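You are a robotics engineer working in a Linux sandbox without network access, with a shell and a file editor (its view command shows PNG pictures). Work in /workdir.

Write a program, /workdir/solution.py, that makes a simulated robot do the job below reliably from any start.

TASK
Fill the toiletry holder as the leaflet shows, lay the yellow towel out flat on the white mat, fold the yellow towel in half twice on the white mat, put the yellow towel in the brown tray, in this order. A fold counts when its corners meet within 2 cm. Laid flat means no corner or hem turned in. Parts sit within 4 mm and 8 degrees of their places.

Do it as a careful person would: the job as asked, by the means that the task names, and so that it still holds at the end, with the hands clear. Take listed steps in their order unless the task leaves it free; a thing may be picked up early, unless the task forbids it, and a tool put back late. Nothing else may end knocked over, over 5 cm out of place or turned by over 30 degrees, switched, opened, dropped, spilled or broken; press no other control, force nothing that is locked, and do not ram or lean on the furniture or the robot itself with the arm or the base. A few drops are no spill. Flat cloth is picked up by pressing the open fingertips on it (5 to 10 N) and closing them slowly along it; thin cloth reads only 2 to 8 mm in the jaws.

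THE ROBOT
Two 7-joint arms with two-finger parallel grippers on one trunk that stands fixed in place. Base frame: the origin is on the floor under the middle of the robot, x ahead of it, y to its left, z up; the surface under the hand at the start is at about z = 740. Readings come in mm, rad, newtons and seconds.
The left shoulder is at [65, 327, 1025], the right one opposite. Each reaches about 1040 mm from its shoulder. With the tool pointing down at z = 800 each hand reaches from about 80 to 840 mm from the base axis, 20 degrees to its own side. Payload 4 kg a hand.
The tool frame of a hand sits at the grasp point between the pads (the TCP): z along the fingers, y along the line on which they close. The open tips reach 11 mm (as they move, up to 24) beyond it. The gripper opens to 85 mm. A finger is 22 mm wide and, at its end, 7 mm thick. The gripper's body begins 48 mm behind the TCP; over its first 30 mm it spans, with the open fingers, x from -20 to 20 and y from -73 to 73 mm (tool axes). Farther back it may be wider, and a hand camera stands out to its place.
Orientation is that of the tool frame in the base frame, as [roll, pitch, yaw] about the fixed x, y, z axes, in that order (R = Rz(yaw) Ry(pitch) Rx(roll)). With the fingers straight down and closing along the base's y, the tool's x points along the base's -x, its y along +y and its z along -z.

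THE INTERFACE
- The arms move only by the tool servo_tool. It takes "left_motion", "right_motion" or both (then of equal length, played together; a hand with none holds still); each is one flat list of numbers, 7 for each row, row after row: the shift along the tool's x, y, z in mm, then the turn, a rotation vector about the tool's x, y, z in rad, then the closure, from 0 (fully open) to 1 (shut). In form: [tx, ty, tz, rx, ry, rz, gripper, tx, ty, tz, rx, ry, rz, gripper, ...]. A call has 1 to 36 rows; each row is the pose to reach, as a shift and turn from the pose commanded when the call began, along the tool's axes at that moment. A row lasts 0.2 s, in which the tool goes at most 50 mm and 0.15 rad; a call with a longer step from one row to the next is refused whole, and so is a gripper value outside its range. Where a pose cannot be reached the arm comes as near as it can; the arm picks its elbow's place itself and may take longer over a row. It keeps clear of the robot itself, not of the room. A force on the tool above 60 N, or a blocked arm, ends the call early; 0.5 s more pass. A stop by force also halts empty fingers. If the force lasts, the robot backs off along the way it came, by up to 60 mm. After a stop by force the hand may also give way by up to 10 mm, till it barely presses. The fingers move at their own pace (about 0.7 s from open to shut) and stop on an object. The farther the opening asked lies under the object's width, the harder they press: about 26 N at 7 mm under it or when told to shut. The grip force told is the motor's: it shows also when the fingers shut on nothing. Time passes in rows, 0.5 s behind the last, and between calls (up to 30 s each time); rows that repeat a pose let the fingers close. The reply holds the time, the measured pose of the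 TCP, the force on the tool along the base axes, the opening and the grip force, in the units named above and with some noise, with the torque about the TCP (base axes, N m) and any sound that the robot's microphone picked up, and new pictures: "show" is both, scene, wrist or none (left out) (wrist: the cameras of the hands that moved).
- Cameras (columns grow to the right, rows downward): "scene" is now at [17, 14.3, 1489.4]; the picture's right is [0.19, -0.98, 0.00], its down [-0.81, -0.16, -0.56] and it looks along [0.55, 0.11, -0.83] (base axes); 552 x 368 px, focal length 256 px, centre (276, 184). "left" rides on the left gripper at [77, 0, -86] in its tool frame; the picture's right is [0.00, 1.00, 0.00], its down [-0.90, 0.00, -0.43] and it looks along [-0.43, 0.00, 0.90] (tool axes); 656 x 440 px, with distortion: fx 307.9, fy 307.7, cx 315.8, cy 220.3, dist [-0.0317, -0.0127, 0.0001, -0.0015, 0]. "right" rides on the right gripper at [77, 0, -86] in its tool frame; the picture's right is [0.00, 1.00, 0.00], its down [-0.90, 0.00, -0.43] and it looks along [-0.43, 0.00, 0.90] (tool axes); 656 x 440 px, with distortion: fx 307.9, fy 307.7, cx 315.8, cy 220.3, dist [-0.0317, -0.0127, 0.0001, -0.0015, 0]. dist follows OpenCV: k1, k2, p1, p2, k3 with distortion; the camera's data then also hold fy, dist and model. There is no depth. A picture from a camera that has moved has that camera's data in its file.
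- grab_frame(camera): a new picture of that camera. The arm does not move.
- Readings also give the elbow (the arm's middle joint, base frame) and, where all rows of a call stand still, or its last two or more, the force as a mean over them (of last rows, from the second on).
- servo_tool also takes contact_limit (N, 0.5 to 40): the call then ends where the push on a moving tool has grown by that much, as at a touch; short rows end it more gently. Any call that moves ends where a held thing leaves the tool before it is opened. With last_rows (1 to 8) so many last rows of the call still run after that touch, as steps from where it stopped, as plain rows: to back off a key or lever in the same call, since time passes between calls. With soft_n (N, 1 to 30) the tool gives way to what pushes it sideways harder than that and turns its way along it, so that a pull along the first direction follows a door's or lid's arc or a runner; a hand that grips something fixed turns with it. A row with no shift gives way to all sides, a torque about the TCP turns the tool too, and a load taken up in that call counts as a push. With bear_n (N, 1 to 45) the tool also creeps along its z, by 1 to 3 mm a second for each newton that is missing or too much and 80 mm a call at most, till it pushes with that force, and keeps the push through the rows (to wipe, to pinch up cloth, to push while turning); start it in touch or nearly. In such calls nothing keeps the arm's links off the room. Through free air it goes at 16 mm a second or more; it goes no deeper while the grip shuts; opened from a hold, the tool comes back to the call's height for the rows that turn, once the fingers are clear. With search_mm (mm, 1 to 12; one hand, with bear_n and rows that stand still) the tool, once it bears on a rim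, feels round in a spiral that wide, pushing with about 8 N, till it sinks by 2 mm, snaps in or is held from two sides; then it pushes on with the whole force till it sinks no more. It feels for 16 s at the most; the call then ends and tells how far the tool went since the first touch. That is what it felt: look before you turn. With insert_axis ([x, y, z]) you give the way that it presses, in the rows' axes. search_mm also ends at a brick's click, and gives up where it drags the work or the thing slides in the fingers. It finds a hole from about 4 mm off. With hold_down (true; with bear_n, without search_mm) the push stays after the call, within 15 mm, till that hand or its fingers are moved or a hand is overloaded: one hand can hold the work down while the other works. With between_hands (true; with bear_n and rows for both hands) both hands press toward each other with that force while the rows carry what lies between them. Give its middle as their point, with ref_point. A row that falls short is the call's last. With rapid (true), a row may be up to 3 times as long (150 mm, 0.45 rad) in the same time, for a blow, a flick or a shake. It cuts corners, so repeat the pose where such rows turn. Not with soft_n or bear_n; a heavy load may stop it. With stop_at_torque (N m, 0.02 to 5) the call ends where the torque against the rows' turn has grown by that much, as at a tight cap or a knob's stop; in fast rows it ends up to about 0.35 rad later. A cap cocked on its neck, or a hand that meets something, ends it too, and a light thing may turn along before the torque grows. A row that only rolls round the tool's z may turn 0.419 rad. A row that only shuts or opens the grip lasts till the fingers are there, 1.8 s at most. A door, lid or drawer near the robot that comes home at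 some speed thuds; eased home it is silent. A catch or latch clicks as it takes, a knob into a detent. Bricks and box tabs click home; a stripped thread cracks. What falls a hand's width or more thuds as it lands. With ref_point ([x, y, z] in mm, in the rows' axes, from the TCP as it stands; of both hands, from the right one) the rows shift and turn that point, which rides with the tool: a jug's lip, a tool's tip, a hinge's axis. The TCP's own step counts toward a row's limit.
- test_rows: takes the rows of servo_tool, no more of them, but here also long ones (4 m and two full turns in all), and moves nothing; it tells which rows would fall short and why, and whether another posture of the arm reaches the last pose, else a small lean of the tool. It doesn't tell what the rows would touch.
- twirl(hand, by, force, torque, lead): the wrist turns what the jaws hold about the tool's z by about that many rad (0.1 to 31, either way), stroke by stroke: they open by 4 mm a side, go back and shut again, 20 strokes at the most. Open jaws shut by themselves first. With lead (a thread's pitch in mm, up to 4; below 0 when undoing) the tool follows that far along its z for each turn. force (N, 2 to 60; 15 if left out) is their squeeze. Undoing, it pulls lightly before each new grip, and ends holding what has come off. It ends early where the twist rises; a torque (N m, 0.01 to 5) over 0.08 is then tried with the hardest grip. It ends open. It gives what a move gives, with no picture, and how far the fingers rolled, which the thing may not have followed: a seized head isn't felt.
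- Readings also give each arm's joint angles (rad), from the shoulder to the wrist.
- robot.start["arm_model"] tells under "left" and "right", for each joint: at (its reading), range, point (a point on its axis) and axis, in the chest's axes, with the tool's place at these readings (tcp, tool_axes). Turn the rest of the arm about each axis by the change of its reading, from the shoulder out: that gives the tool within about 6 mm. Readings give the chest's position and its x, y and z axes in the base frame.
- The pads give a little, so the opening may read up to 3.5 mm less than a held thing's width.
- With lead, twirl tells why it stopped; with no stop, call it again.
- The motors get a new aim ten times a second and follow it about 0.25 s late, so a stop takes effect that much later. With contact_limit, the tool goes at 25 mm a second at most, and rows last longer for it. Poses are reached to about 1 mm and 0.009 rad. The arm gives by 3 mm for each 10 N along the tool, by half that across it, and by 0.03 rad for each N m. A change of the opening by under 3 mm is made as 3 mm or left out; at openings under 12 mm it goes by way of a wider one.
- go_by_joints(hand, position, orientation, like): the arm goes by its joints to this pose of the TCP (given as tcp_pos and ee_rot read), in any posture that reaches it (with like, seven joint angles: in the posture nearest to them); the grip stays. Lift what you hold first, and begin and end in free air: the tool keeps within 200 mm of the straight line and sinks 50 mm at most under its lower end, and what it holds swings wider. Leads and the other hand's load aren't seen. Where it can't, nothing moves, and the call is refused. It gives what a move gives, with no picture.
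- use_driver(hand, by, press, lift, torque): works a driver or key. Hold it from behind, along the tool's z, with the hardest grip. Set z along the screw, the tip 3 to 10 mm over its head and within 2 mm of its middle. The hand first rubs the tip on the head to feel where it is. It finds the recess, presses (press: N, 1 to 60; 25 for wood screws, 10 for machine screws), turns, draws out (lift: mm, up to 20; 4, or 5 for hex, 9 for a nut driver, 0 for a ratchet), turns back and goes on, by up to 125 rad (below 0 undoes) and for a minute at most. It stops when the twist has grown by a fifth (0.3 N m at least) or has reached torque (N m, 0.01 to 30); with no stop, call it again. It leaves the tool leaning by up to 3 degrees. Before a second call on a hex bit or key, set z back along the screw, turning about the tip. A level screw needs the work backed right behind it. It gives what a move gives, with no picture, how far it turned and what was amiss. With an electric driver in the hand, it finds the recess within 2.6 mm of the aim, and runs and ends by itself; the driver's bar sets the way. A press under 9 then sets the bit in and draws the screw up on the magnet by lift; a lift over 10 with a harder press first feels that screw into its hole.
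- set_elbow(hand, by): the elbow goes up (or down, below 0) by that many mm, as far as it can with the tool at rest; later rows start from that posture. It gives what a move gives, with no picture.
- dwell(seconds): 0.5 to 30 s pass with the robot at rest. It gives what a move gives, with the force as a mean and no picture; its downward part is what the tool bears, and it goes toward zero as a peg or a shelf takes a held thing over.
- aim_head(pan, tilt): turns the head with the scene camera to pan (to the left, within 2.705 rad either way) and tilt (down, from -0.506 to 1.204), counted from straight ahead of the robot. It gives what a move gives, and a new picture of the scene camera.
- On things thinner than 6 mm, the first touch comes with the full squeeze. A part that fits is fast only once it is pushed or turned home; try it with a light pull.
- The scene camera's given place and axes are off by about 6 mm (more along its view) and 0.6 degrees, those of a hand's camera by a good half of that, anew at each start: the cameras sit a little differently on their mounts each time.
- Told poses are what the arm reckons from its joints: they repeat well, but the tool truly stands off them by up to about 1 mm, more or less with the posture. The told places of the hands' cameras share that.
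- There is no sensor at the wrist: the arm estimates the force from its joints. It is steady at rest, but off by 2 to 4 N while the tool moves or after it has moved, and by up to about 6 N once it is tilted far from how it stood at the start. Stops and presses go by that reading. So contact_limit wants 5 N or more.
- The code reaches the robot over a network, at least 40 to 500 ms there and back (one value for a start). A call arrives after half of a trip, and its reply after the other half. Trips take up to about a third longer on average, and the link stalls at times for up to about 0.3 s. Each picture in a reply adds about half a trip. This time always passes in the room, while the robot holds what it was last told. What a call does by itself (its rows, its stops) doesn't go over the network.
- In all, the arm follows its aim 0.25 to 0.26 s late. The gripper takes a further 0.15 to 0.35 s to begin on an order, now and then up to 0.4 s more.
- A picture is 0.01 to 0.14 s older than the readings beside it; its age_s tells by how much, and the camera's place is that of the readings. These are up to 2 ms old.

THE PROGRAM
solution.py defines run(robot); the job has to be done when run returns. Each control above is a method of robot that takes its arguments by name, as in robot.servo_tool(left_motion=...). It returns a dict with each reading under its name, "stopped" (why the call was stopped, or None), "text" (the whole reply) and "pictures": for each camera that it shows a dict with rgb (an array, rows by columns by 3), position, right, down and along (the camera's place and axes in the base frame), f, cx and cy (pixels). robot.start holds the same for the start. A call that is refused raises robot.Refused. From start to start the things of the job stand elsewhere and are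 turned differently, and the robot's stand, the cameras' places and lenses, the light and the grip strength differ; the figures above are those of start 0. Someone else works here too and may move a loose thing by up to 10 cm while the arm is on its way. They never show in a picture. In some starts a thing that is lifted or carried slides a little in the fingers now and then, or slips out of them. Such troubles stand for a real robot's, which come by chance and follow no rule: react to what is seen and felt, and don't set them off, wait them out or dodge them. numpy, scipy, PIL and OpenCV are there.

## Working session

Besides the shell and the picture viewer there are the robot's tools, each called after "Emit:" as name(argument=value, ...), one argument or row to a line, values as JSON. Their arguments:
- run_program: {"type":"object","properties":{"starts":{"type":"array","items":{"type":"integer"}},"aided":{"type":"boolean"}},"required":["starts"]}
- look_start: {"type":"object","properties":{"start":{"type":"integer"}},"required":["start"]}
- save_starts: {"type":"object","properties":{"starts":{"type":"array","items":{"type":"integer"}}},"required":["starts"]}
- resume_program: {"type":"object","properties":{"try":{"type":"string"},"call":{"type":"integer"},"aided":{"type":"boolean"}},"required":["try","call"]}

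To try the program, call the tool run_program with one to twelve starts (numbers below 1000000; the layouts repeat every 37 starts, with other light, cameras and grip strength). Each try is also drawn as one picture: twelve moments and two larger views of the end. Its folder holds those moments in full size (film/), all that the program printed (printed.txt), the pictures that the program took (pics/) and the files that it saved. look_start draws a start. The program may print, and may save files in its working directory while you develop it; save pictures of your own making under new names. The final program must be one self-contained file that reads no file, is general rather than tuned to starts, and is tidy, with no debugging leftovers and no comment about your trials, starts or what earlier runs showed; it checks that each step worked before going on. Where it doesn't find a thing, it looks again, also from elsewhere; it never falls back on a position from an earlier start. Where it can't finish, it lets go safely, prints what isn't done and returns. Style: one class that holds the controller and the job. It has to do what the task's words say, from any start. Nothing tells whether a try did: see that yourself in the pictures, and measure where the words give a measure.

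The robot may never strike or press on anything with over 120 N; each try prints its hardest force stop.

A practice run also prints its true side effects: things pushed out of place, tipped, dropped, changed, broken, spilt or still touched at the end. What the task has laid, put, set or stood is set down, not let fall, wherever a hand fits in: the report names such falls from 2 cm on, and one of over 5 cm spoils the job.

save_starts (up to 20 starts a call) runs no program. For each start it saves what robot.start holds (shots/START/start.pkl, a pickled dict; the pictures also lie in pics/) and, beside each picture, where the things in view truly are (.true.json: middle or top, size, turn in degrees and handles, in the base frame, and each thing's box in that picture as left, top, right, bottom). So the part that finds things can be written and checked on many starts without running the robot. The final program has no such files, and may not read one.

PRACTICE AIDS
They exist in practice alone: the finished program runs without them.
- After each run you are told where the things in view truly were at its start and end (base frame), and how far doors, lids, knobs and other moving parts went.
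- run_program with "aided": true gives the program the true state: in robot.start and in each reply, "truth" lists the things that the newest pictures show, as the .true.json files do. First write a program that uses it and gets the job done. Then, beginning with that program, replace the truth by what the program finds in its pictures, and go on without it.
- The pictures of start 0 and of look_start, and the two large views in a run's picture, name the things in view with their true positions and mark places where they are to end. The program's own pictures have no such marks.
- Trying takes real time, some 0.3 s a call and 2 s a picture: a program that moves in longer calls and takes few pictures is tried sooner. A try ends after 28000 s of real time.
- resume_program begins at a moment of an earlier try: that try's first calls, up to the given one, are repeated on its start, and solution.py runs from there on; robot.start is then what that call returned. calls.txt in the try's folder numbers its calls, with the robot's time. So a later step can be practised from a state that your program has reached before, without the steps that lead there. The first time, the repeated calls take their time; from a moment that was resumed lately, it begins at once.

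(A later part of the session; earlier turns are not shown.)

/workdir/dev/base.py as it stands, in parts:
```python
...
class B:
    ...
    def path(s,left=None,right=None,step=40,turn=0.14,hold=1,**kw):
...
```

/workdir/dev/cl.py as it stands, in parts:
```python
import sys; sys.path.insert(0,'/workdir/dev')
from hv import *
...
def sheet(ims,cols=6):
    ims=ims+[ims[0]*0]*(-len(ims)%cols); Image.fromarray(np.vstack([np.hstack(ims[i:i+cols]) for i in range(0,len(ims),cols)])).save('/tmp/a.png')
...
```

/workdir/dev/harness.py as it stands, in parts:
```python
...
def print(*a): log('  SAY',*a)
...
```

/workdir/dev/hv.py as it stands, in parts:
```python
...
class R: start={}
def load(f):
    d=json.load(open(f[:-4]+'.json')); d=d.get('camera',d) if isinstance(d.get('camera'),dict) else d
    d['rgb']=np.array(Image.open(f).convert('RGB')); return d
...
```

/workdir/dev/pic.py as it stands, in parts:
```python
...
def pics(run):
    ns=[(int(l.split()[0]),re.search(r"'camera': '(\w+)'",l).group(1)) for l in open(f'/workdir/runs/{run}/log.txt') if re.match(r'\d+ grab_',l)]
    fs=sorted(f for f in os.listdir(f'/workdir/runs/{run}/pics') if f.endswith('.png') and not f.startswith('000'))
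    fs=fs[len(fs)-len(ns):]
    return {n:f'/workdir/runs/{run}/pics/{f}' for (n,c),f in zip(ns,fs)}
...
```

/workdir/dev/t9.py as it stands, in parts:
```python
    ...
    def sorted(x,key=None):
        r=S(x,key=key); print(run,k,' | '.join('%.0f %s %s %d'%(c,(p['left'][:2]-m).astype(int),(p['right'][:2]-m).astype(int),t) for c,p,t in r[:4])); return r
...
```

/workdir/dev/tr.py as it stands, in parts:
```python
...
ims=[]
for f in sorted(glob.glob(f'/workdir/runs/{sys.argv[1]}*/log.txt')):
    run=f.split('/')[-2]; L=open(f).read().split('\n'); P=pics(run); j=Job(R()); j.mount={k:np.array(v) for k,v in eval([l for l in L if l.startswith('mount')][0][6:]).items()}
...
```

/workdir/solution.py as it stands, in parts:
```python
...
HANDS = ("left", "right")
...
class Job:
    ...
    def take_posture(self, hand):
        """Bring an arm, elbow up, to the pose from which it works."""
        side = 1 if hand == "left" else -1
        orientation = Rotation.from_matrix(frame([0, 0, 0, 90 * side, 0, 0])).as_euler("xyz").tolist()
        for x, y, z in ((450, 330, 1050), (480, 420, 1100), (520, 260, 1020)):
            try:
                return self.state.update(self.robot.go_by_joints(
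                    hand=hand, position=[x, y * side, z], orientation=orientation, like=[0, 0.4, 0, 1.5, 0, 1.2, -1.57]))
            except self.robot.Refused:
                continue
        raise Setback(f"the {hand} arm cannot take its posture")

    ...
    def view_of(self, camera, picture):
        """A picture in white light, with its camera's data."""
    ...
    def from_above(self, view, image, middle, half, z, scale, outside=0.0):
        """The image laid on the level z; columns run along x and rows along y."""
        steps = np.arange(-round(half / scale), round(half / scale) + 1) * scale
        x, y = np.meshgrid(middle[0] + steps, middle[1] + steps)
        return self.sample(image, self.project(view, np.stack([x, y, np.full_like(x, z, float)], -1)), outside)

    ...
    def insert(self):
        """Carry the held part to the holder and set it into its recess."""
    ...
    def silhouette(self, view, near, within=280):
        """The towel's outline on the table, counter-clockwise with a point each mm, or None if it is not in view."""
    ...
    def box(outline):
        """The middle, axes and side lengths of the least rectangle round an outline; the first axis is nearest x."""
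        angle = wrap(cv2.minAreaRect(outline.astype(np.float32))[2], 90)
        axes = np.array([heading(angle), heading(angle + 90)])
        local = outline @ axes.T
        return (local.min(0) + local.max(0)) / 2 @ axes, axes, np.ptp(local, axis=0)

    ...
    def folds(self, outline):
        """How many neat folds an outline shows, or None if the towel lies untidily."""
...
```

Emit:
run_program(
  starts=[169,170,171,172,173,174,175,176,177,178,179,180],
)

```text
start 169: the program ran to its end; ended at 580 s after 289 calls; force stops 0; side effects: none; picture: runs/096_start169/film.png
truly, at the start (base frame, mm): toiletry holder middle [472.0, 393.0, 754.0], turned -96.0 degrees; orange hair wash bottle middle [641.0, 417.0, 783.0], turned -169.0 degrees; green hair balm bottle middle [615.0, 336.0, 783.0], turned 86.0 degrees; blue shower gel bottle middle [605.0, 508.0, 783.0], turned -123.0 degrees; purple hand cream bottle middle [739.0, 406.0, 783.0], turned 136.0 degrees; red bath foam bottle middle [695.0, 338.0, 783.0], turned -13.0 degrees; pink soap bar middle [395.0, 562.0, 762.0], turned -61.0 degrees; yellow towel middle [431.0, -338.0, 752.0], its own corners [[345.0, -239.0, 743.0], [433.0, -511.0, 745.0], [509.0, -424.0, 743.0], [432.0, -171.0, 761.0]], 46% lying open; white mat top [530.0, 100.0, 742.0], turned -90.0 degrees; brown tray top [672.0, -241.0, 745.0], turned -99.0 degrees; brown tray middle [672.0, -241.0, 752.0], turned -99.0 degrees
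truly, at the end (base frame, mm): toiletry holder middle [471.0, 393.0, 754.0], turned -96.0 degrees; orange hair wash bottle middle [505.0, 442.0, 791.0], turned -166.0 degrees; green hair balm bottle middle [499.0, 390.0, 791.0], turned 141.0 degrees; blue shower gel bottle middle [494.0, 335.0, 791.0], turned -120.0 degrees; purple hand cream bottle middle [449.0, 449.0, 791.0], turned 140.0 degrees; red bath foam bottle middle [443.0, 395.0, 791.0], turned -10.0 degrees; pink soap bar middle [439.0, 342.0, 770.0], turned -96.0 degrees; yellow towel middle [713.0, -247.0, 763.0], its own corners [[758.0, -320.0, 748.0], [762.0, -312.0, 752.0], [762.0, -316.0, 758.0], [762.0, -310.0, 768.0]], 21% lying open; white mat top [530.0, 100.0, 742.0], turned -90.0 degrees; brown tray top [672.0, -241.0, 745.0], turned -99.0 degrees
Trying again: a move ended early: stopped in row 5 (left hand): the held thing left the tool; the commanded pose is now the measured one.
Trying again: a move ended early: stopped in row 6 (left hand): the held thing left the tool; the commanded pose is now the measured one.
Trying again: a move ended early: stopped in row 20 (left hand): the held thing left the tool; the commanded pose is now the measured one.
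The corners lie 10 mm apart on the mat.
The corners lie 5 mm apart in the tray.
Done.

start 170: the program ran to its end; ended at 479 s after 237 calls; force stops 0; side effects: none; picture: runs/096_start170/film.png
truly, at the start (base frame, mm): toiletry holder middle [417.0, 309.0, 755.0], turned 81.0 degrees; orange hair wash bottle middle [548.0, 275.0, 783.0], turned -55.0 degrees; green hair balm bottle middle [716.0, 113.0, 783.0], turned -69.0 degrees; blue shower gel bottle middle [737.0, 514.0, 783.0], turned -120.0 degrees; purple hand cream bottle middle [411.0, 497.0, 783.0], turned -122.0 degrees; red bath foam bottle middle [595.0, 388.0, 783.0], turned 164.0 degrees; pink soap bar middle [687.0, 370.0, 762.0], turned -88.0 degrees; yellow towel middle [445.0, -305.0, 753.0], its own corners [[369.0, -200.0, 743.0], [436.0, -478.0, 745.0], [519.0, -397.0, 743.0], [466.0, -137.0, 762.0]], 43% lying open; white mat top [530.0, 50.0, 742.0], turned -90.0 degrees; brown tray top [655.0, -296.0, 745.0], turned -94.0 degrees; brown tray middle [655.0, -296.0, 752.0], turned -94.0 degrees
truly, at the end (base frame, mm): toiletry holder middle [418.0, 338.0, 754.0], turned 81.0 degrees; orange hair wash bottle middle [382.0, 288.0, 791.0], turned -53.0 degrees; green hair balm bottle middle [390.0, 342.0, 791.0], turned -108.0 degrees; blue shower gel bottle middle [398.0, 394.0, 791.0], turned -86.0 degrees; purple hand cream bottle middle [437.0, 279.0, 791.0], turned -124.0 degrees; red bath foam bottle middle [445.0, 333.0, 791.0], turned 168.0 degrees; pink soap bar middle [453.0, 387.0, 770.0], turned -99.0 degrees; yellow towel middle [687.0, -298.0, 761.0], its own corners [[741.0, -359.0, 773.0], [750.0, -360.0, 748.0], [751.0, -361.0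, 753.0], [747.0, -358.0, 759.0]], 24% lying open; white mat top [530.0, 50.0, 742.0], turned -90.0 degrees; brown tray top [655.0, -296.0, 745.0], turned -94.0 degrees; brown tray middle [655.0, -296.0, 752.0], turned -94.0 degrees
Trying again: the red has slid in the fingers.
The corners lie 17 mm apart on the mat.
The corners lie 11 mm apart in the tray.
Done.

start 171: the program ran to its end; ended at 557 s after 256 calls; force stops 0; side effects: none; picture: runs/096_start171/film.png
truly, at the start (base frame, mm): toiletry holder middle [587.0, 253.0, 756.0], turned -126.0 degrees; orange hair wash bottle middle [725.0, 397.0, 783.0], turned 93.0 degrees; green hair balm bottle middle [810.0, 463.0, 783.0], turned -166.0 degrees; blue shower gel bottle middle [608.0, 511.0, 783.0], turned 136.0 degrees; purple hand cream bottle middle [741.0, 294.0, 783.0], turned -27.0 degrees; red bath foam bottle middle [804.0, 333.0, 783.0], turned 72.0 degrees; pink soap bar middle [574.0, 425.0, 762.0], turned 79.0 degrees; yellow towel middle [530.0, -301.0, 752.0], its own corners [[452.0, -196.0, 743.0], [519.0, -474.0, 745.0], [602.0, -393.0, 743.0], [544.0, -134.0, 761.0]], 46% lying open; white mat top [630.0, 50.0, 742.0], turned -90.0 degrees; brown tray top [759.0, -267.0, 745.0], turned -84.0 degrees; brown tray middle [759.0, -267.0, 752.0], turned -84.0 degrees
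truly, at the end (base frame, mm): toiletry holder middle [592.0, 295.0, 755.0], turned -127.0 degrees; orange hair wash bottle middle [646.0, 321.0, 792.0], turned 87.0 degrees; green hair balm bottle middle [613.0, 279.0, 792.0], turned -174.0 degrees; blue shower gel bottle middle [581.0, 235.0, 793.0], turned 130.0 degrees; purple hand cream bottle middle [601.0, 355.0, 791.0], turned -33.0 degrees; red bath foam bottle middle [570.0, 311.0, 792.0], turned 65.0 degrees; pink soap bar middle [537.0, 269.0, 772.0], turned 53.0 degrees; yellow towel middle [791.0, -270.0, 761.0], its own corners [[845.0, -343.0, 765.0], [844.0, -339.0, 748.0], [855.0, -337.0, 754.0], [850.0, -335.0, 760.0]], 23% lying open; white mat top [630.0, 50.0, 742.0], turned -90.0 degrees; brown tray top [761.0, -267.0, 745.0], turned -84.0 degrees
Trying again: missed the towel.
The corners lie 8 mm apart on the mat.
The corners lie 14 mm apart in the tray.
Done.

start 172: the program ran to its end; ended at 509 s after 249 calls; force stops 0; side effects: none; picture: runs/096_start172/film.png
truly, at the start (base frame, mm): toiletry holder middle [463.0, 417.0, 754.0], turned -91.0 degrees; orange hair wash bottle middle [718.0, 340.0, 783.0], turned -93.0 degrees; green hair balm bottle middle [718.0, 425.0, 783.0], turned 128.0 degrees; blue shower gel bottle middle [665.0, 321.0, 783.0], turned 89.0 degrees; purple hand cream bottle middle [716.0, 544.0, 783.0], turned -160.0 degrees; red bath foam bottle middle [563.0, 389.0, 783.0], turned -156.0 degrees; pink soap bar middle [577.0, 479.0, 762.0], turned -115.0 degrees; yellow towel middle [488.0, -300.0, 752.0], its own corners [[406.0, -198.0, 743.0], [483.0, -473.0, 745.0], [563.0, -389.0, 743.0], [496.0, -133.0, 761.0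]], 46% lying open; white mat top [580.0, 100.0, 742.0], turned -90.0 degrees; brown tray top [729.0, -218.0, 745.0], turned -93.0 degrees; brown tray middle [729.0, -218.0, 752.0], turned -93.0 degrees
truly, at the end (base frame, mm): toiletry holder middle [463.0, 418.0, 754.0], turned -91.0 degrees; orange hair wash bottle middle [493.0, 471.0, 791.0], turned -86.0 degrees; green hair balm bottle middle [492.0, 417.0, 791.0], turned 137.0 degrees; blue shower gel bottle middle [491.0, 363.0, 791.0], turned 97.0 degrees; purple hand cream bottle middle [436.0, 472.0, 791.0], turned -150.0 degrees; red bath foam bottle middle [435.0, 418.0, 791.0], turned -148.0 degrees; pink soap bar middle [434.0, 366.0, 770.0], turned -91.0 degrees; yellow towel middle [750.0, -213.0, 763.0], its own corners [[799.0, -282.0, 758.0], [795.0, -290.0, 768.0], [794.0, -284.0, 748.0], [796.0, -280.0, 753.0]], 22% lying open; white mat top [580.0, 100.0, 742.0], turned -90.0 degrees; brown tray top [729.0, -218.0, 745.0], turned -93.0 degrees
Trying again: the orange has slid in the fingers.
The corners lie 15 mm apart on the mat.
The corners lie 1 mm apart in the tray.
Done.

start 173: the program ran to its end; ended at 814 s after 347 calls; force stops 0; side effects: none; picture: runs/096_start173/film.png
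truly, at the start (base frame, mm): toiletry holder middle [467.0, 286.0, 756.0], turned -55.0 degrees; orange hair wash bottle middle [685.0, 411.0, 783.0], turned -23.0 degrees; green hair balm bottle middle [620.0, 370.0, 783.0], turned 24.0 degrees; blue shower gel bottle middle [672.0, 528.0, 783.0], turned -152.0 degrees; purple hand cream bottle middle [507.0, 582.0, 783.0], turned 168.0 degrees; red bath foam bottle middle [392.0, 459.0, 783.0], turned -158.0 degrees; pink soap bar middle [691.0, 326.0, 762.0], turned -5.0 degrees; yellow towel middle [423.0, -295.0, 752.0], its own corners [[344.0, -191.0, 743.0], [414.0, -468.0, 745.0], [495.0, -386.0, 743.0], [435.0, -128.0, 761.0]], 46% lying open; white mat top [530.0, 100.0, 742.0], turned -90.0 degrees; brown tray top [656.0, -237.0, 745.0], turned -96.0 degrees; brown tray middle [656.0, -237.0, 752.0], turned -96.0 degrees; toiletry leaflet middle [896.0, 245.0, 873.0], turned -108.0 degrees
truly, at the end (base frame, mm): toiletry holder middle [466.0, 334.0, 755.0], turned -55.0 degrees; orange hair wash bottle middle [457.0, 394.0, 792.0], turned -18.0 degrees; green hair balm bottle middle [489.0, 349.0, 792.0], turned 27.0 degrees; blue shower gel bottle middle [519.0, 306.0, 793.0], turned -146.0 degrees; purple hand cream bottle middle [411.0, 361.0, 792.0], turned 170.0 degrees; red bath foam bottle middle [443.0, 317.0, 792.0], turned -152.0 degrees; pink soap bar middle [473.0, 275.0, 772.0], turned -55.0 degrees; yellow towel middle [686.0, -240.0, 762.0], its own corners [[745.0, -309.0, 768.0], [751.0, -301.0, 761.0], [749.0, -300.0, 754.0], [751.0, -298.0, 748.0]], 24% lying open; white mat top [530.0, 100.0, 742.0], turned -90.0 degrees; brown tray top [656.0, -237.0, 745.0], turned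 -96.0 degrees
The corners lie 9 mm apart on the mat.
The corners lie 23 mm apart in the tray.
Folding again.
The corners lie 15 mm apart on the mat.
The corners lie 11 mm apart in the tray.
Done.

start 174: the program ran to its end; ended at 1129 s after 474 calls; force stops 0; side effects: none; picture: runs/096_start174/film.png
truly, at the start (base frame, mm): toiletry holder middle [470.0, 430.0, 754.0], turned -89.0 degrees; orange hair wash bottle middle [648.0, 510.0, 783.0], turned 40.0 degrees; green hair balm bottle middle [620.0, 368.0, 783.0], turned 78.0 degrees; blue shower gel bottle middle [598.0, 426.0, 783.0], turned -123.0 degrees; purple hand cream bottle middle [516.0, 596.0, 783.0], turned 163.0 degrees; red bath foam bottle middle [717.0, 530.0, 783.0], turned 84.0 degrees; pink soap bar middle [780.0, 376.0, 762.0], turned 177.0 degrees; yellow towel middle [475.0, -210.0, 752.0], its own corners [[392.0, -109.0, 743.0], [472.0, -383.0, 745.0], [551.0, -298.0, 743.0], [481.0, -43.0, 761.0]], 45% lying open; white mat top [580.0, 150.0, 742.0], turned -90.0 degrees; brown tray top [752.0, -190.0, 745.0], turned -73.0 degrees
truly, at the end (base frame, mm): toiletry holder middle [470.0, 430.0, 754.0], turned -89.0 degrees; orange hair wash bottle middle [498.0, 484.0, 791.0], turned 30.0 degrees; green hair balm bottle middle [499.0, 431.0, 791.0], turned 71.0 degrees; blue shower gel bottle middle [500.0, 376.0, 791.0], turned -132.0 degrees; purple hand cream bottle middle [443.0, 484.0, 791.0], turned 159.0 degrees; red bath foam bottle middle [442.0, 430.0, 791.0], turned 73.0 degrees; pink soap bar middle [444.0, 375.0, 770.0], turned 91.0 degrees; yellow towel middle [784.0, -189.0, 760.0], its own corners [[868.0, -224.0, 755.0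], [867.0, -225.0, 748.0], [863.0, -231.0, 749.0], [866.0, -212.0, 771.0]], 26% lying open; white mat top [580.0, 150.0, 742.0], turned -90.0 degrees; brown tray top [752.0, -190.0, 745.0], turned -73.0 degrees
The corners lie 19 mm apart on the mat.
Folding again.
Trying again: missed the towel.
The corners lie 20 mm apart on the mat.
Folding again.
The corners lie 12 mm apart on the mat.
The corners lie 12 mm apart in the tray.
Done.

start 175: the program ran to its end; ended at 520 s after 220 calls; force stops 0; side effects: none; picture: runs/096_start175/film.png
truly, at the start (base frame, mm): toiletry holder middle [548.0, 262.0, 755.0], turned -68.0 degrees; orange hair wash bottle middle [706.0, 337.0, 783.0], turned 126.0 degrees; green hair balm bottle middle [728.0, 277.0, 783.0], turned -109.0 degrees; blue shower gel bottle middle [505.0, 415.0, 783.0], turned 109.0 degrees; purple hand cream bottle middle [899.0, 357.0, 783.0], turned 114.0 degrees; red bath foam bottle middle [678.0, 412.0, 783.0], turned 3.0 degrees; pink soap bar middle [721.0, 523.0, 762.0], turned -42.0 degrees; yellow towel middle [529.0, -331.0, 752.0], its own corners [[453.0, -225.0, 743.0], [515.0, -504.0, 745.0], [599.0, -424.0, 743.0], [546.0, -165.0, 761.0]], 45% lying open; white mat top [630.0, 50.0, 742.0], turned -90.0 degrees; brown tray top [763.0, -282.0, 745.0], turned -77.0 degrees
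truly, at the end (base frame, mm): toiletry holder middle [544.0, 302.0, 755.0], turned -64.0 degrees; orange hair wash bottle middle [547.0, 364.0, 791.0], turned 121.0 degrees; green hair balm bottle middle [569.0, 315.0, 792.0], turned -113.0 degrees; blue shower gel bottle middle [594.0, 266.0, 793.0], turned 106.0 degrees; purple hand cream bottle middle [496.0, 338.0, 792.0], turned 130.0 degrees; red bath foam bottle middle [520.0, 291.0, 792.0], turned 0.0 degrees; pink soap bar middle [544.0, 241.0, 772.0], turned -64.0 degrees; yellow towel middle [790.0, -277.0, 763.0], its own corners [[853.0, -335.0, 764.0], [843.0, -337.0, 748.0], [852.0, -336.0, 751.0], [856.0, -330.0, 755.0]], 22% lying open; white mat top [630.0, 50.0, 742.0], turned -90.0 degrees; brown tray top [763.0, -282.0, 745.0], turned -77.0 degrees
The corners lie 5 mm apart on the mat.
The corners lie 7 mm apart in the tray.
Done.

start 176: the program ran to its end; ended at 470 s after 214 calls; force stops 0; side effects: none; picture: runs/096_start176/film.png
truly, at the start (base frame, mm): toiletry holder middle [422.0, 341.0, 754.0], turned -90.0 degrees; orange hair wash bottle middle [411.0, 527.0, 783.0], turned 87.0 degrees; green hair balm bottle middle [637.0, 305.0, 783.0], turned -124.0 degrees; blue shower gel bottle middle [573.0, 250.0, 783.0], turned -142.0 degrees; purple hand cream bottle middle [557.0, 475.0, 783.0], turned -103.0 degrees; red bath foam bottle middle [555.0, 542.0, 783.0], turned -57.0 degrees; pink soap bar middle [573.0, 393.0, 762.0], turned -21.0 degrees; yellow towel middle [433.0, -335.0, 752.0], its own corners [[346.0, -237.0, 743.0], [436.0, -508.0, 745.0], [512.0, -421.0, 743.0], [433.0, -168.0, 761.0]], 45% lying open; white mat top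 [530.0, 50.0, 742.0], turned -90.0 degrees; brown tray top [706.0, -292.0, 745.0], turned -94.0 degrees; toiletry leaflet middle [815.0, 257.0, 873.0], turned -85.0 degrees; brown tray middle [706.0, -292.0, 752.0], turned -94.0 degrees
truly, at the end (base frame, mm): toiletry holder middle [422.0, 341.0, 754.0], turned -90.0 degrees; orange hair wash bottle middle [449.0, 394.0, 791.0], turned 95.0 degrees; green hair balm bottle middle [449.0, 341.0, 791.0], turned -134.0 degrees; blue shower gel bottle middle [449.0, 287.0, 791.0], turned -133.0 degrees; purple hand cream bottle middle [393.0, 395.0, 791.0], turned -111.0 degrees; red bath foam bottle middle [393.0, 341.0, 791.0], turned -47.0 degrees; pink soap bar middle [393.0, 286.0, 770.0], turned -90.0 degrees; yellow towel middle [733.0, -293.0, 767.0], its own corners [[778.0, -364.0, 776.0], [789.0, -355.0, 748.0], [786.0, -359.0, 757.0], [777.0, -361.0, 767.0]], 18% lying open; white mat top [530.0, 50.0, 742.0], turned -90.0 degrees; brown tray top [706.0, -292.0, 745.0], turned -94.0 degrees
The corners lie 5 mm apart on the mat.
The corners lie 11 mm apart in the tray.
Done.

start 177: the program ran to its end; ended at 495 s after 239 calls; force stops 0; side effects: none; picture: runs/096_start177/film.png
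truly, at the start (base frame, mm): toiletry holder middle [527.0, 329.0, 754.0], turned -99.0 degrees; orange hair wash bottle middle [676.0, 490.0, 783.0], turned 156.0 degrees; green hair balm bottle middle [679.0, 303.0, 783.0], turned -16.0 degrees; blue shower gel bottle middle [805.0, 347.0, 783.0], turned 97.0 degrees; purple hand cream bottle middle [680.0, 404.0, 783.0], turned -157.0 degrees; red bath foam bottle middle [719.0, 221.0, 783.0], turned 24.0 degrees; pink soap bar middle [833.0, 223.0, 762.0], turned 126.0 degrees; yellow towel middle [539.0, -413.0, 752.0], its own corners [[457.0, -311.0, 743.0], [535.0, -586.0, 745.0], [614.0, -502.0, 743.0], [546.0, -246.0, 761.0]], 46% lying open; white mat top [630.0, 0.0, 742.0], turned -90.0 degrees; brown tray top [769.0, -344.0, 745.0], turned -92.0 degrees; brown tray middle [769.0, -344.0, 752.0], turned -92.0 degrees
truly, at the end (base frame, mm): toiletry holder middle [527.0, 329.0, 754.0], turned -99.0 degrees; orange hair wash bottle middle [563.0, 378.0, 791.0], turned 151.0 degrees; green hair balm bottle middle [554.0, 324.0, 791.0], turned -16.0 degrees; blue shower gel bottle middle [547.0, 272.0, 791.0], turned 177.0 degrees; purple hand cream bottle middle [508.0, 385.0, 791.0], turned -158.0 degrees; red bath foam bottle middle [499.0, 334.0, 791.0], turned 25.0 degrees; pink soap bar middle [491.0, 279.0, 770.0], turned -100.0 degrees; yellow towel middle [800.0, -345.0, 761.0], its own corners [[856.0, -417.0, 765.0], [858.0, -411.0, 748.0], [863.0, -414.0, 755.0], [858.0, -413.0, 760.0]], 25% lying open; white mat top [630.0, 0.0, 742.0], turned -90.0 degrees; brown tray top [769.0, -344.0, 745.0], turned -92.0 degrees
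Trying again: a move ended early: stopped in row 4 (left hand): the held thing left the tool; the commanded pose is now the measured one.
The corners lie 7 mm apart on the mat.
The corners lie 8 mm apart in the tray.
Done.

start 178: the program ran to its end; ended at 481 s after 230 calls; force stops 0; side effects: none; picture: runs/096_start178/film.png
truly, at the start (base frame, mm): toiletry holder middle [418.0, 351.0, 754.0], turned -85.0 degrees; orange hair wash bottle middle [659.0, 433.0, 783.0], turned -67.0 degrees; green hair balm bottle middle [709.0, 266.0, 783.0], turned 101.0 degrees; blue shower gel bottle middle [595.0, 413.0, 783.0], turned 115.0 degrees; purple hand cream bottle middle [563.0, 274.0, 783.0], turned 126.0 degrees; red bath foam bottle middle [521.0, 350.0, 783.0], turned -49.0 degrees; pink soap bar middle [573.0, 490.0, 762.0], turned -137.0 degrees; yellow towel middle [423.0, -340.0, 752.0], its own corners [[338.0, -240.0, 743.0], [423.0, -513.0, 745.0], [500.0, -427.0, 743.0], [427.0, -173.0, 761.0]], 45% lying open; white mat top [530.0, 50.0, 742.0], turned -90.0 degrees; brown tray top [711.0, -277.0, 745.0], turned -97.0 degrees; brown tray middle [711.0, -277.0, 752.0], turned -97.0 degrees
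truly, at the end (base frame, mm): toiletry holder middle [417.0, 351.0, 754.0], turned -85.0 degrees; orange hair wash bottle middle [440.0, 407.0, 791.0], turned -73.0 degrees; green hair balm bottle middle [444.0, 354.0, 791.0], turned 96.0 degrees; blue shower gel bottle middle [449.0, 300.0, 791.0], turned 111.0 degrees; purple hand cream bottle middle [384.0, 402.0, 791.0], turned 118.0 degrees; red bath foam bottle middle [389.0, 348.0, 791.0], turned -54.0 degrees; pink soap bar middle [395.0, 294.0, 770.0], turned -85.0 degrees; yellow towel middle [746.0, -282.0, 761.0], its own corners [[802.0, -355.0, 748.0], [802.0, -352.0, 771.0], [791.0, -347.0, 750.0], [791.0, -349.0, 758.0]], 25% lying open; white mat top [530.0, 50.0, 742.0], turned -90.0 degrees; brown tray top [711.0, -277.0, 745.0], turned -97.0 degrees
The corners lie 10 mm apart on the mat.
The corners lie 2 mm apart in the tray.
Done.

start 179: the program ran to its end; ended at 672 s after 323 calls; force stops 0; side effects: none; picture: runs/096_start179/film.png
truly, at the start (base frame, mm): toiletry holder middle [421.0, 450.0, 754.0], turned 88.0 degrees; orange hair wash bottle middle [652.0, 483.0, 783.0], turned 30.0 degrees; green hair balm bottle middle [447.0, 311.0, 783.0], turned 169.0 degrees; blue shower gel bottle middle [588.0, 315.0, 783.0], turned 78.0 degrees; purple hand cream bottle middle [518.0, 296.0, 783.0], turned -21.0 degrees; red bath foam bottle middle [535.0, 473.0, 783.0], turned 136.0 degrees; pink soap bar middle [693.0, 332.0, 762.0], turned -28.0 degrees; yellow towel middle [422.0, -315.0, 752.0], its own corners [[344.0, -210.0, 743.0], [410.0, -488.0, 745.0], [493.0, -408.0, 743.0], [437.0, -148.0, 761.0]], 46% lying open; white mat top [530.0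, 50.0, 742.0], turned -90.0 degrees; brown tray top [760.0, -255.0, 745.0], turned -81.0 degrees
truly, at the end (base frame, mm): toiletry holder middle [421.0, 450.0, 754.0], turned 89.0 degrees; orange hair wash bottle middle [392.0, 397.0, 791.0], turned 40.0 degrees; green hair balm bottle middle [394.0, 451.0, 791.0], turned 178.0 degrees; blue shower gel bottle middle [395.0, 505.0, 791.0], turned 68.0 degrees; purple hand cream bottle middle [449.0, 396.0, 791.0], turned -13.0 degrees; red bath foam bottle middle [450.0, 450.0, 791.0], turned 147.0 degrees; pink soap bar middle [451.0, 504.0, 770.0], turned -91.0 degrees; yellow towel middle [798.0, -248.0, 763.0], its own corners [[842.0, -314.0, 754.0], [863.0, -296.0, 764.0], [863.0, -305.0, 753.0], [860.0, -303.0, 748.0]], 23% lying open; white mat top [530.0, 50.0, 742.0], turned -90.0 degrees; brown tray top [760.0, -255.0, 745.0], turned -81.0 degrees
The corners lie 6 mm apart on the mat.
The corners lie 27 mm apart in the tray.
Folding again.
The corners lie 12 mm apart on the mat.
The corners lie 9 mm apart in the tray.
Done.

start 180: the program ran to its end; ended at 796 s after 373 calls; force stops 0; side effects: none; picture: runs/096_start180/film.png
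truly, at the start (base frame, mm): toiletry holder middle [420.0, 353.0, 754.0], turned -87.0 degrees; orange hair wash bottle middle [651.0, 363.0, 783.0], turned 106.0 degrees; green hair balm bottle middle [467.0, 553.0, 783.0], turned -112.0 degrees; blue shower gel bottle middle [577.0, 322.0, 783.0], turned -17.0 degrees; purple hand cream bottle middle [594.0, 498.0, 783.0], turned -144.0 degrees; red bath foam bottle middle [597.0, 423.0, 783.0], turned 147.0 degrees; pink soap bar middle [521.0, 348.0, 762.0], turned 90.0 degrees; yellow towel middle [431.0, -339.0, 752.0], its own corners [[353.0, -234.0, 743.0], [419.0, -512.0, 745.0], [502.0, -432.0, 743.0], [446.0, -172.0, 761.0]], 46% lying open; white mat top [530.0, 50.0, 742.0], turned -90.0 degrees; brown tray top [681.0, -248.0, 745.0], turned -87.0 degrees; brown tray middle [681.0, -248.0, 752.0], turned -87.0 degrees
truly, at the end (base frame, mm): toiletry holder middle [419.0, 353.0, 754.0], turned -87.0 degrees; orange hair wash bottle middle [444.0, 408.0, 791.0], turned 99.0 degrees; green hair balm bottle middle [447.0, 355.0, 791.0], turned -121.0 degrees; blue shower gel bottle middle [450.0, 300.0, 791.0], turned -23.0 degrees; purple hand cream bottle middle [387.0, 405.0, 791.0], turned -136.0 degrees; red bath foam bottle middle [391.0, 351.0, 791.0], turned 138.0 degrees; pink soap bar middle [394.0, 298.0, 770.0], turned 93.0 degrees; yellow towel middle [717.0, -248.0, 761.0], its own corners [[771.0, -317.0, 766.0], [776.0, -318.0, 759.0], [777.0, -314.0, 753.0], [770.0, -314.0, 748.0]], 23% lying open; white mat top [530.0, 50.0, 742.0], turned -90.0 degrees; brown tray top [681.0, -248.0, 745.0], turned -87.0 degrees
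Trying again: a move ended early: stopped in row 5 (left hand): the held thing left the tool; the commanded pose is now the measured one.
The corners lie 6 mm apart on the mat.
The corners lie 5 mm apart in the tray.
Done.
```

```bash
cd /workdir; cp solution.py bak/solution_096.py; python3 - <<'E'
import numpy as np
E={169:([471,393,-96],[[505,442],[499,390],[494,335],[449,449],[443,395],[439,342]],-96,[[758,-320],[762,-312],[762,-316],[762,-310]],[472,393]),
170:([418,338,81],[[382,288],[390,342],[398,394],[437,279],[445,333],[453,387]],-99,[[741,-359],[750,-360],[751,-361],[747,-358]],[417,309]),
171:([592,295,-127],[[646,321],[613,279],[581,235],[601,355],[570,311],[537,269]],53,[[845,-343],[844,-339],[855,-337],[850,-335]],[587,253]),
172:([463,418,-91],[[493,471],[492,417],[491,363],[436,472],[435,418],[434,366]],-91,[[799,-282],[795,-290],[794,-284],[796,-280]],[463,417]),
173:([466,334,-55],[[457,394],[489,349],[519,306],[411,361],[443,317],[473,275]],-55,[[745,-309],[751,-301],[749,-300],[751,-298]],[467,286]),
174:([470,430,-89],[[498,484],[499,431],[500,376],[443,484],[442,430],[444,375]],91,[[868,-224],[867,-225],[863,-231],[866,-212]],[470,430]),
175:([544,302,-64],[[547,364],[569,315],[594,266],[496,338],[520,291],[544,241]],-64,[[853,-335],[843,-337],[852,-336],[856,-330]],[548,262]),
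176:([422,341,-90],[[449,394],[449,341],[449,287],[393,395],[393,341],[393,286]],-90,[[778,-364],[789,-355],[786,-359],[777,-361]],[422,341]),
177:([527,329,-99],[[563,378],[554,324],[547,272],[508,385],[499,334],[491,279]],-100,[[856,-417],[858,-411],[863,-414],[858,-413]],[527,329]),
178:([417,351,-85],[[440,407],[444,354],[449,300],[384,402],[389,348],[395,294]],-85,[[802,-355],[802,-352],[791,-347],[791,-349]],[418,351]),
179:([421,450,89],[[392,397],[394,451],[395,505],[449,396],[450,450],[451,504]],-91,[[842,-314],[863,-296],[863,-305],[860,-303]],[421,450]),
180:([419,353,-87],[[444,408],[447,355],[450,300],[387,405],[391,351],[394,298]],93,[[771,-317],[776,-318],[777,-314],[770,-314]],[420,353])}
L=np.array([(-54,28),(0,28),(54,28),(-54,-28),(0,-28),(54,-28)])
for k,(h,p,s,T,h0) in E.items():
    a=np.radians(h[2]); R=np.array([[np.cos(a),-np.sin(a)],[np.sin(a),np.cos(a)]]); T=np.array(T)
    print(k,'parts off %.1f'%np.linalg.norm(h[:2]+L@R.T-p,axis=1).max(),'soap deg',(s-h[2]+90)%180-90,'corner gap %.1f'%np.linalg.norm(T[:,None]-T,axis=2).max(),'holder moved %.0f'%np.linalg.norm(np.subtract(h[:2],h0)))
E
cat > dev/st.py <<'E'
import sys; sys.path.insert(0,'/workdir/dev')
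from cl import *
rows=[]
for d in sorted(glob.glob(f'/workdir/runs/{sys.argv[1]}*')):
    run=d.split('/')[-1]; P=pics(run); j=Job(R()); S={}
    for cam in HANDS: j.view_of(cam,load(P[min(k for k in P if cam in P[k].split('/')[-1])]))
    for n in sorted(P):
        cam='left' if 'left' in P[n].split('/')[-1] else 'right' if 'right' in P[n].split('/')[-1] else None
        if not cam or n<100: continue
        p=json.load(open(P[n][:-4]+'.json')); p=p.get('camera',p) if isinstance(p.get('camera'),dict) else p
        z=p['position'][2]
        if abs(z-1200)<6 and cam=='left':
            v=j.view_of(cam,load(P[n])); o=j.silhouette(v,np.array(p['position'][:2])+[20,0])
            if o is not None and j.folds(o) is not None: S[j.folds(o)]=(n,v,j.box(o)[0],o)
    row=[]
    for k in (0,1,2):
        n,v,c,o=S[k]; im=(j.from_above(v,v['rgb'],c,170 if k<2 else 100,745+6*k,(170 if k<2 else 100)/110)*280).clip(0,255).astype(np.uint8).transpose(1,0,2)[::-1,::-1].copy()
        cv2.putText(im,'%s:%d %dx%d'%(run[9:],n,*j.box(o)[2]),(2,12),0,.42,(0,0,0),1); row.append(im)
    rows+=row
sheet(rows,6)
E
python3 dev/st.py 096
```

```text
169 parts off 1.8 soap deg 0 corner gap 10.8 holder moved 1
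170 parts off 1.9 soap deg 0 corner gap 10.2 holder moved 29
171 parts off 1.6 soap deg 0 corner gap 11.7 holder moved 42
172 parts off 1.5 soap deg 0 corner gap 10.0 holder moved 1
173 parts off 1.7 soap deg 0 corner gap 12.5 holder moved 48
174 parts off 2.0 soap deg 0 corner gap 19.2 holder moved 0
175 parts off 1.9 soap deg 0 corner gap 14.8 holder moved 40
176 parts off 1.4 soap deg 0 corner gap 14.2 holder moved 0
177 parts off 1.7 soap deg -1 corner gap 7.6 holder moved 0
178 parts off 1.4 soap deg 0 corner gap 13.6 holder moved 1
179 parts off 1.2 soap deg 0 corner gap 27.7 holder moved 0
180 parts off 1.3 soap deg 0 corner gap 7.2 holder moved 1Traceback (most recent call last):
  File "/workdir/dev/st.py", line 5, in <module>
    run=d.split('/')[-1]; P=pics(run); j=Job(R()); S={}
                            ~~~~^^^^^
  File "/workdir/dev/pic.py", line 3, in pics
    ns=[(int(l.split()[0]),re.search(r"'camera': '(\w+)'",l).group(1)) for l in open(f'/workdir/runs/{run}/log.txt') if re.match(r'\d+ grab_',l)]
                                                                                ~~~~^^^^^^^^^^^^^^^^^^^^^^^^^^^^^^^^
FileNotFoundError: [Errno 2] No such file or directory: '/workdir/runs/096_start169/log.txt'
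```

View /tmp/a.png

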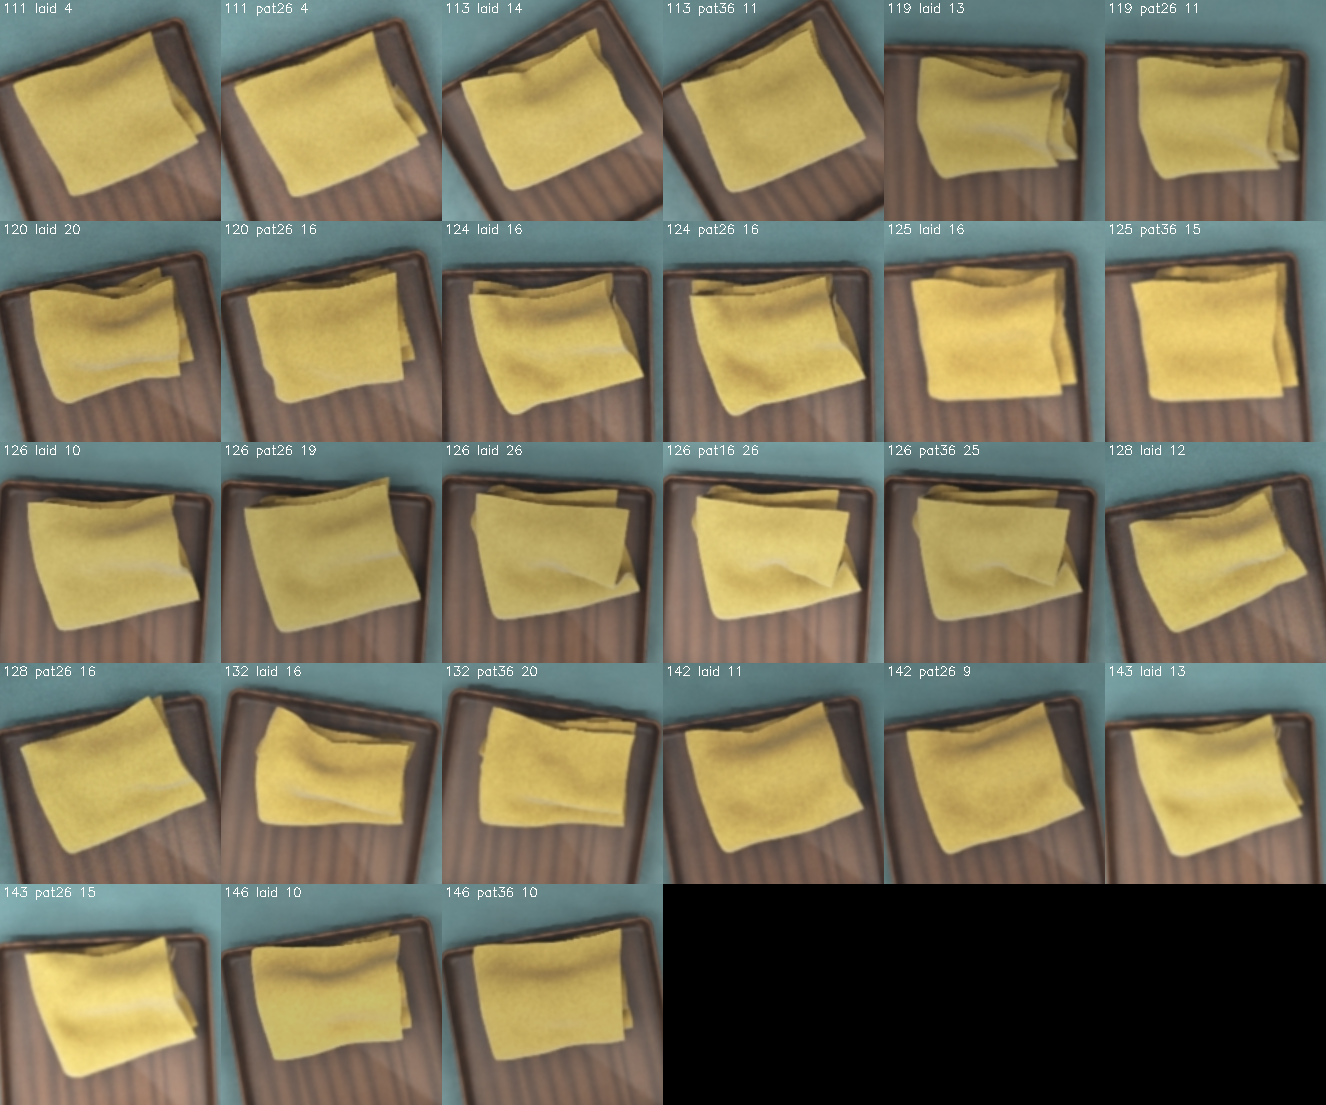

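View /workdir/runs/096_start179/film.png

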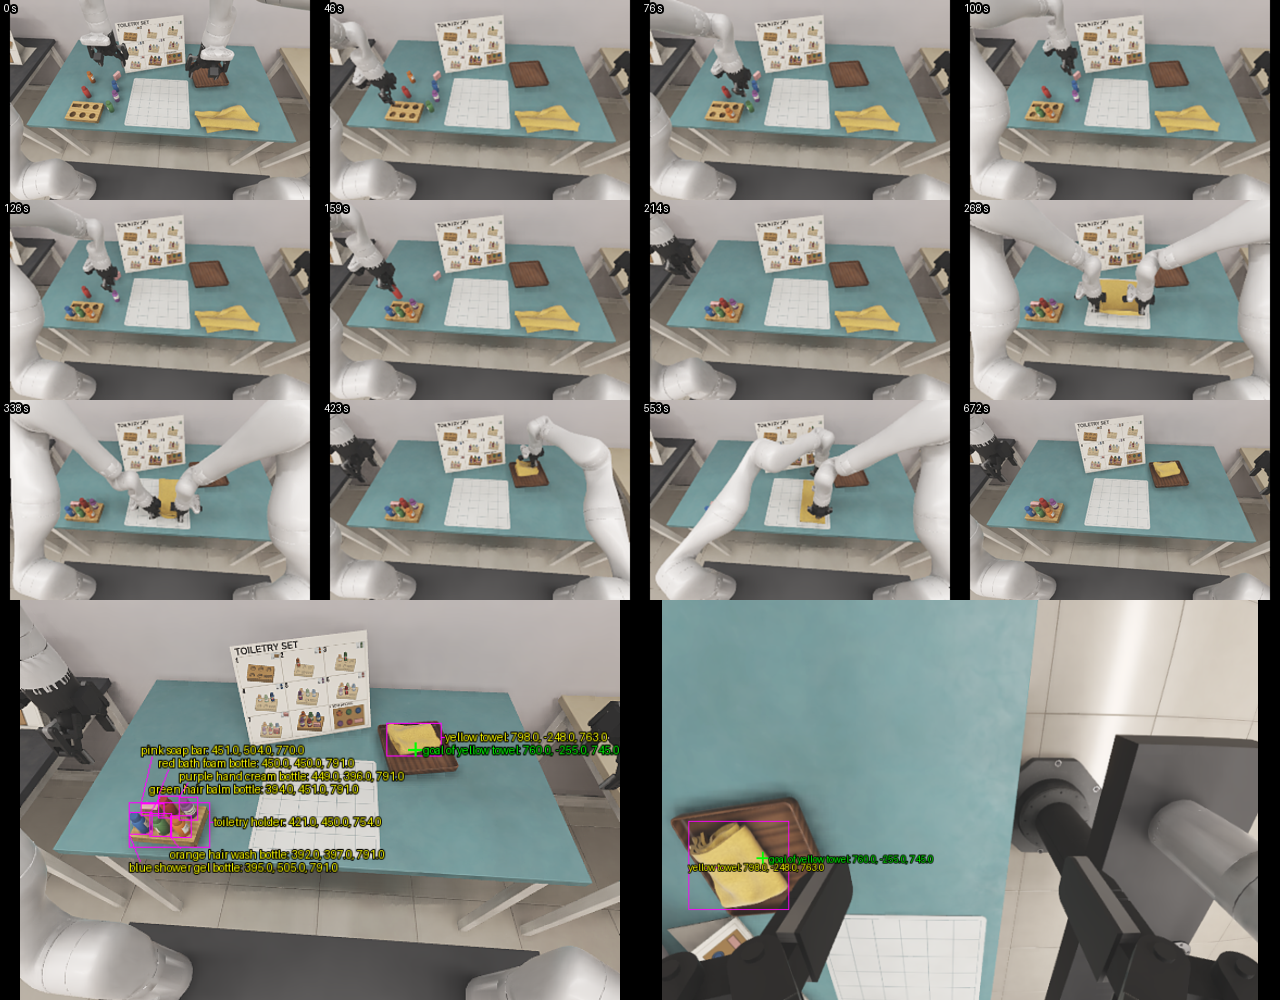

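```bash
cd /workdir; cmp solution.py bak/solution_096.py && echo same; wc -l solution.py; ls runs | tail -14; ls runs/096_start179 runs/096_start179/pics | head -100; cat dev/st.py dev/pic.py
```

```text
same
1504 solution.py
095_start143
095_start146
096_start169
096_start170
096_start171
096_start172
096_start173
096_start174
096_start175
096_start176
096_start177
096_start178
096_start179
096_start180
runs/096_start179:
calls.txt
film
film.png
pics
printed.txt
solution.py

runs/096_start179/pics:
000_left.json
000_left.png
000_right.json
000_right.png
000_scene.json
000_scene.png
007_left.json
007_left.png
010_left.json
010_left.png
012_left.json
012_left.png
015_left.json
015_left.png
018_left.json
018_left.png
020_left.json
020_left.png
025_left.json
025_left.png
027_left.json
027_left.png
030_left.json
030_left.png
036_left.json
036_left.png
039_left.json
039_left.png
041_left.json
041_left.png
046_left.json
046_left.png
048_left.json
048_left.png
051_left.json
051_left.png
057_left.json
057_left.png
060_left.json
060_left.png
062_left.json
062_left.png
067_left.json
067_left.png
069_left.json
069_left.png
072_left.json
072_left.png
078_left.json
078_left.png
080_left.json
080_left.png
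083_left.json
083_left.png
087_left.json
087_left.png
090_left.json
090_left.png
092_left.json
092_left.png
098_left.json
098_left.png
100_left.json
100_left.png
103_left.json
103_left.png
107_left.json
107_left.png
110_left.json
110_left.png
112_left.json
112_left.png
118_left.json
118_left.png
120_left.json
120_left.png
123_left.json
123_left.png
127_left.json
127_left.png
130_left.json
130_left.png
132_left.json
132_left.png
140_left.json
140_left.png
142_left.json
142_left.png
146_right.json
146_right.png
148_right.json
import sys; sys.path.insert(0,'/workdir/dev')
from cl import *
rows=[]
for d in sorted(glob.glob(f'/workdir/runs/{sys.argv[1]}*')):
    run=d.split('/')[-1]; P=pics(run); j=Job(R()); S={}
    for cam in HANDS: j.view_of(cam,load(P[min(k for k in P if cam in P[k].split('/')[-1])]))
    for n in sorted(P):
        cam='left' if 'left' in P[n].split('/')[-1] else 'right' if 'right' in P[n].split('/')[-1] else None
        if not cam or n<100: continue
        p=json.load(open(P[n][:-4]+'.json')); p=p.get('camera',p) if isinstance(p.get('camera'),dict) else p
        z=p['position'][2]
        if abs(z-1200)<6 and cam=='left':
            v=j.view_of(cam,load(P[n])); o=j.silhouette(v,np.array(p['position'][:2])+[20,0])
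            if o is not None and j.folds(o) is not None: S[j.folds(o)]=(n,v,j.box(o)[0],o)
    row=[]
    for k in (0,1,2):
        n,v,c,o=S[k]; im=(j.from_above(v,v['rgb'],c,170 if k<2 else 100,745+6*k,(170 if k<2 else 100)/110)*280).clip(0,255).astype(np.uint8).transpose(1,0,2)[::-1,::-1].copy()
        cv2.putText(im,'%s:%d %dx%d'%(run[9:],n,*j.box(o)[2]),(2,12),0,.42,(0,0,0),1); row.append(im)
    rows+=row
sheet(rows,6)
import sys,re,os
def pics(run):
    ns=[(int(l.split()[0]),re.search(r"'camera': '(\w+)'",l).group(1)) for l in open(f'/workdir/runs/{run}/log.txt') if re.match(r'\d+ grab_',l)]
    fs=sorted(f for f in os.listdir(f'/workdir/runs/{run}/pics') if f.endswith('.png') and not f.startswith('000'))
    fs=fs[len(fs)-len(ns):]
    return {n:f'/workdir/runs/{run}/pics/{f}' for (n,c),f in zip(ns,fs)}
if __name__=='__main__':
    P=pics(sys.argv[1]); print(' '.join(P[int(a)] for a in sys.argv[2:]) if sys.argv[2:] else P)
```

```bash
cd /workdir; cat runs/096_start179/printed.txt; echo; cat runs/096_start174/printed.txt
```

```text
The corners lie 6 mm apart on the mat.
The corners lie 27 mm apart in the tray.
Folding again.
The corners lie 12 mm apart on the mat.
The corners lie 9 mm apart in the tray.
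Done.

The corners lie 19 mm apart on the mat.
Folding again.
Trying again: missed the towel.
The corners lie 20 mm apart on the mat.
Folding again.
The corners lie 12 mm apart on the mat.
The corners lie 12 mm apart in the tray.
Done.
```

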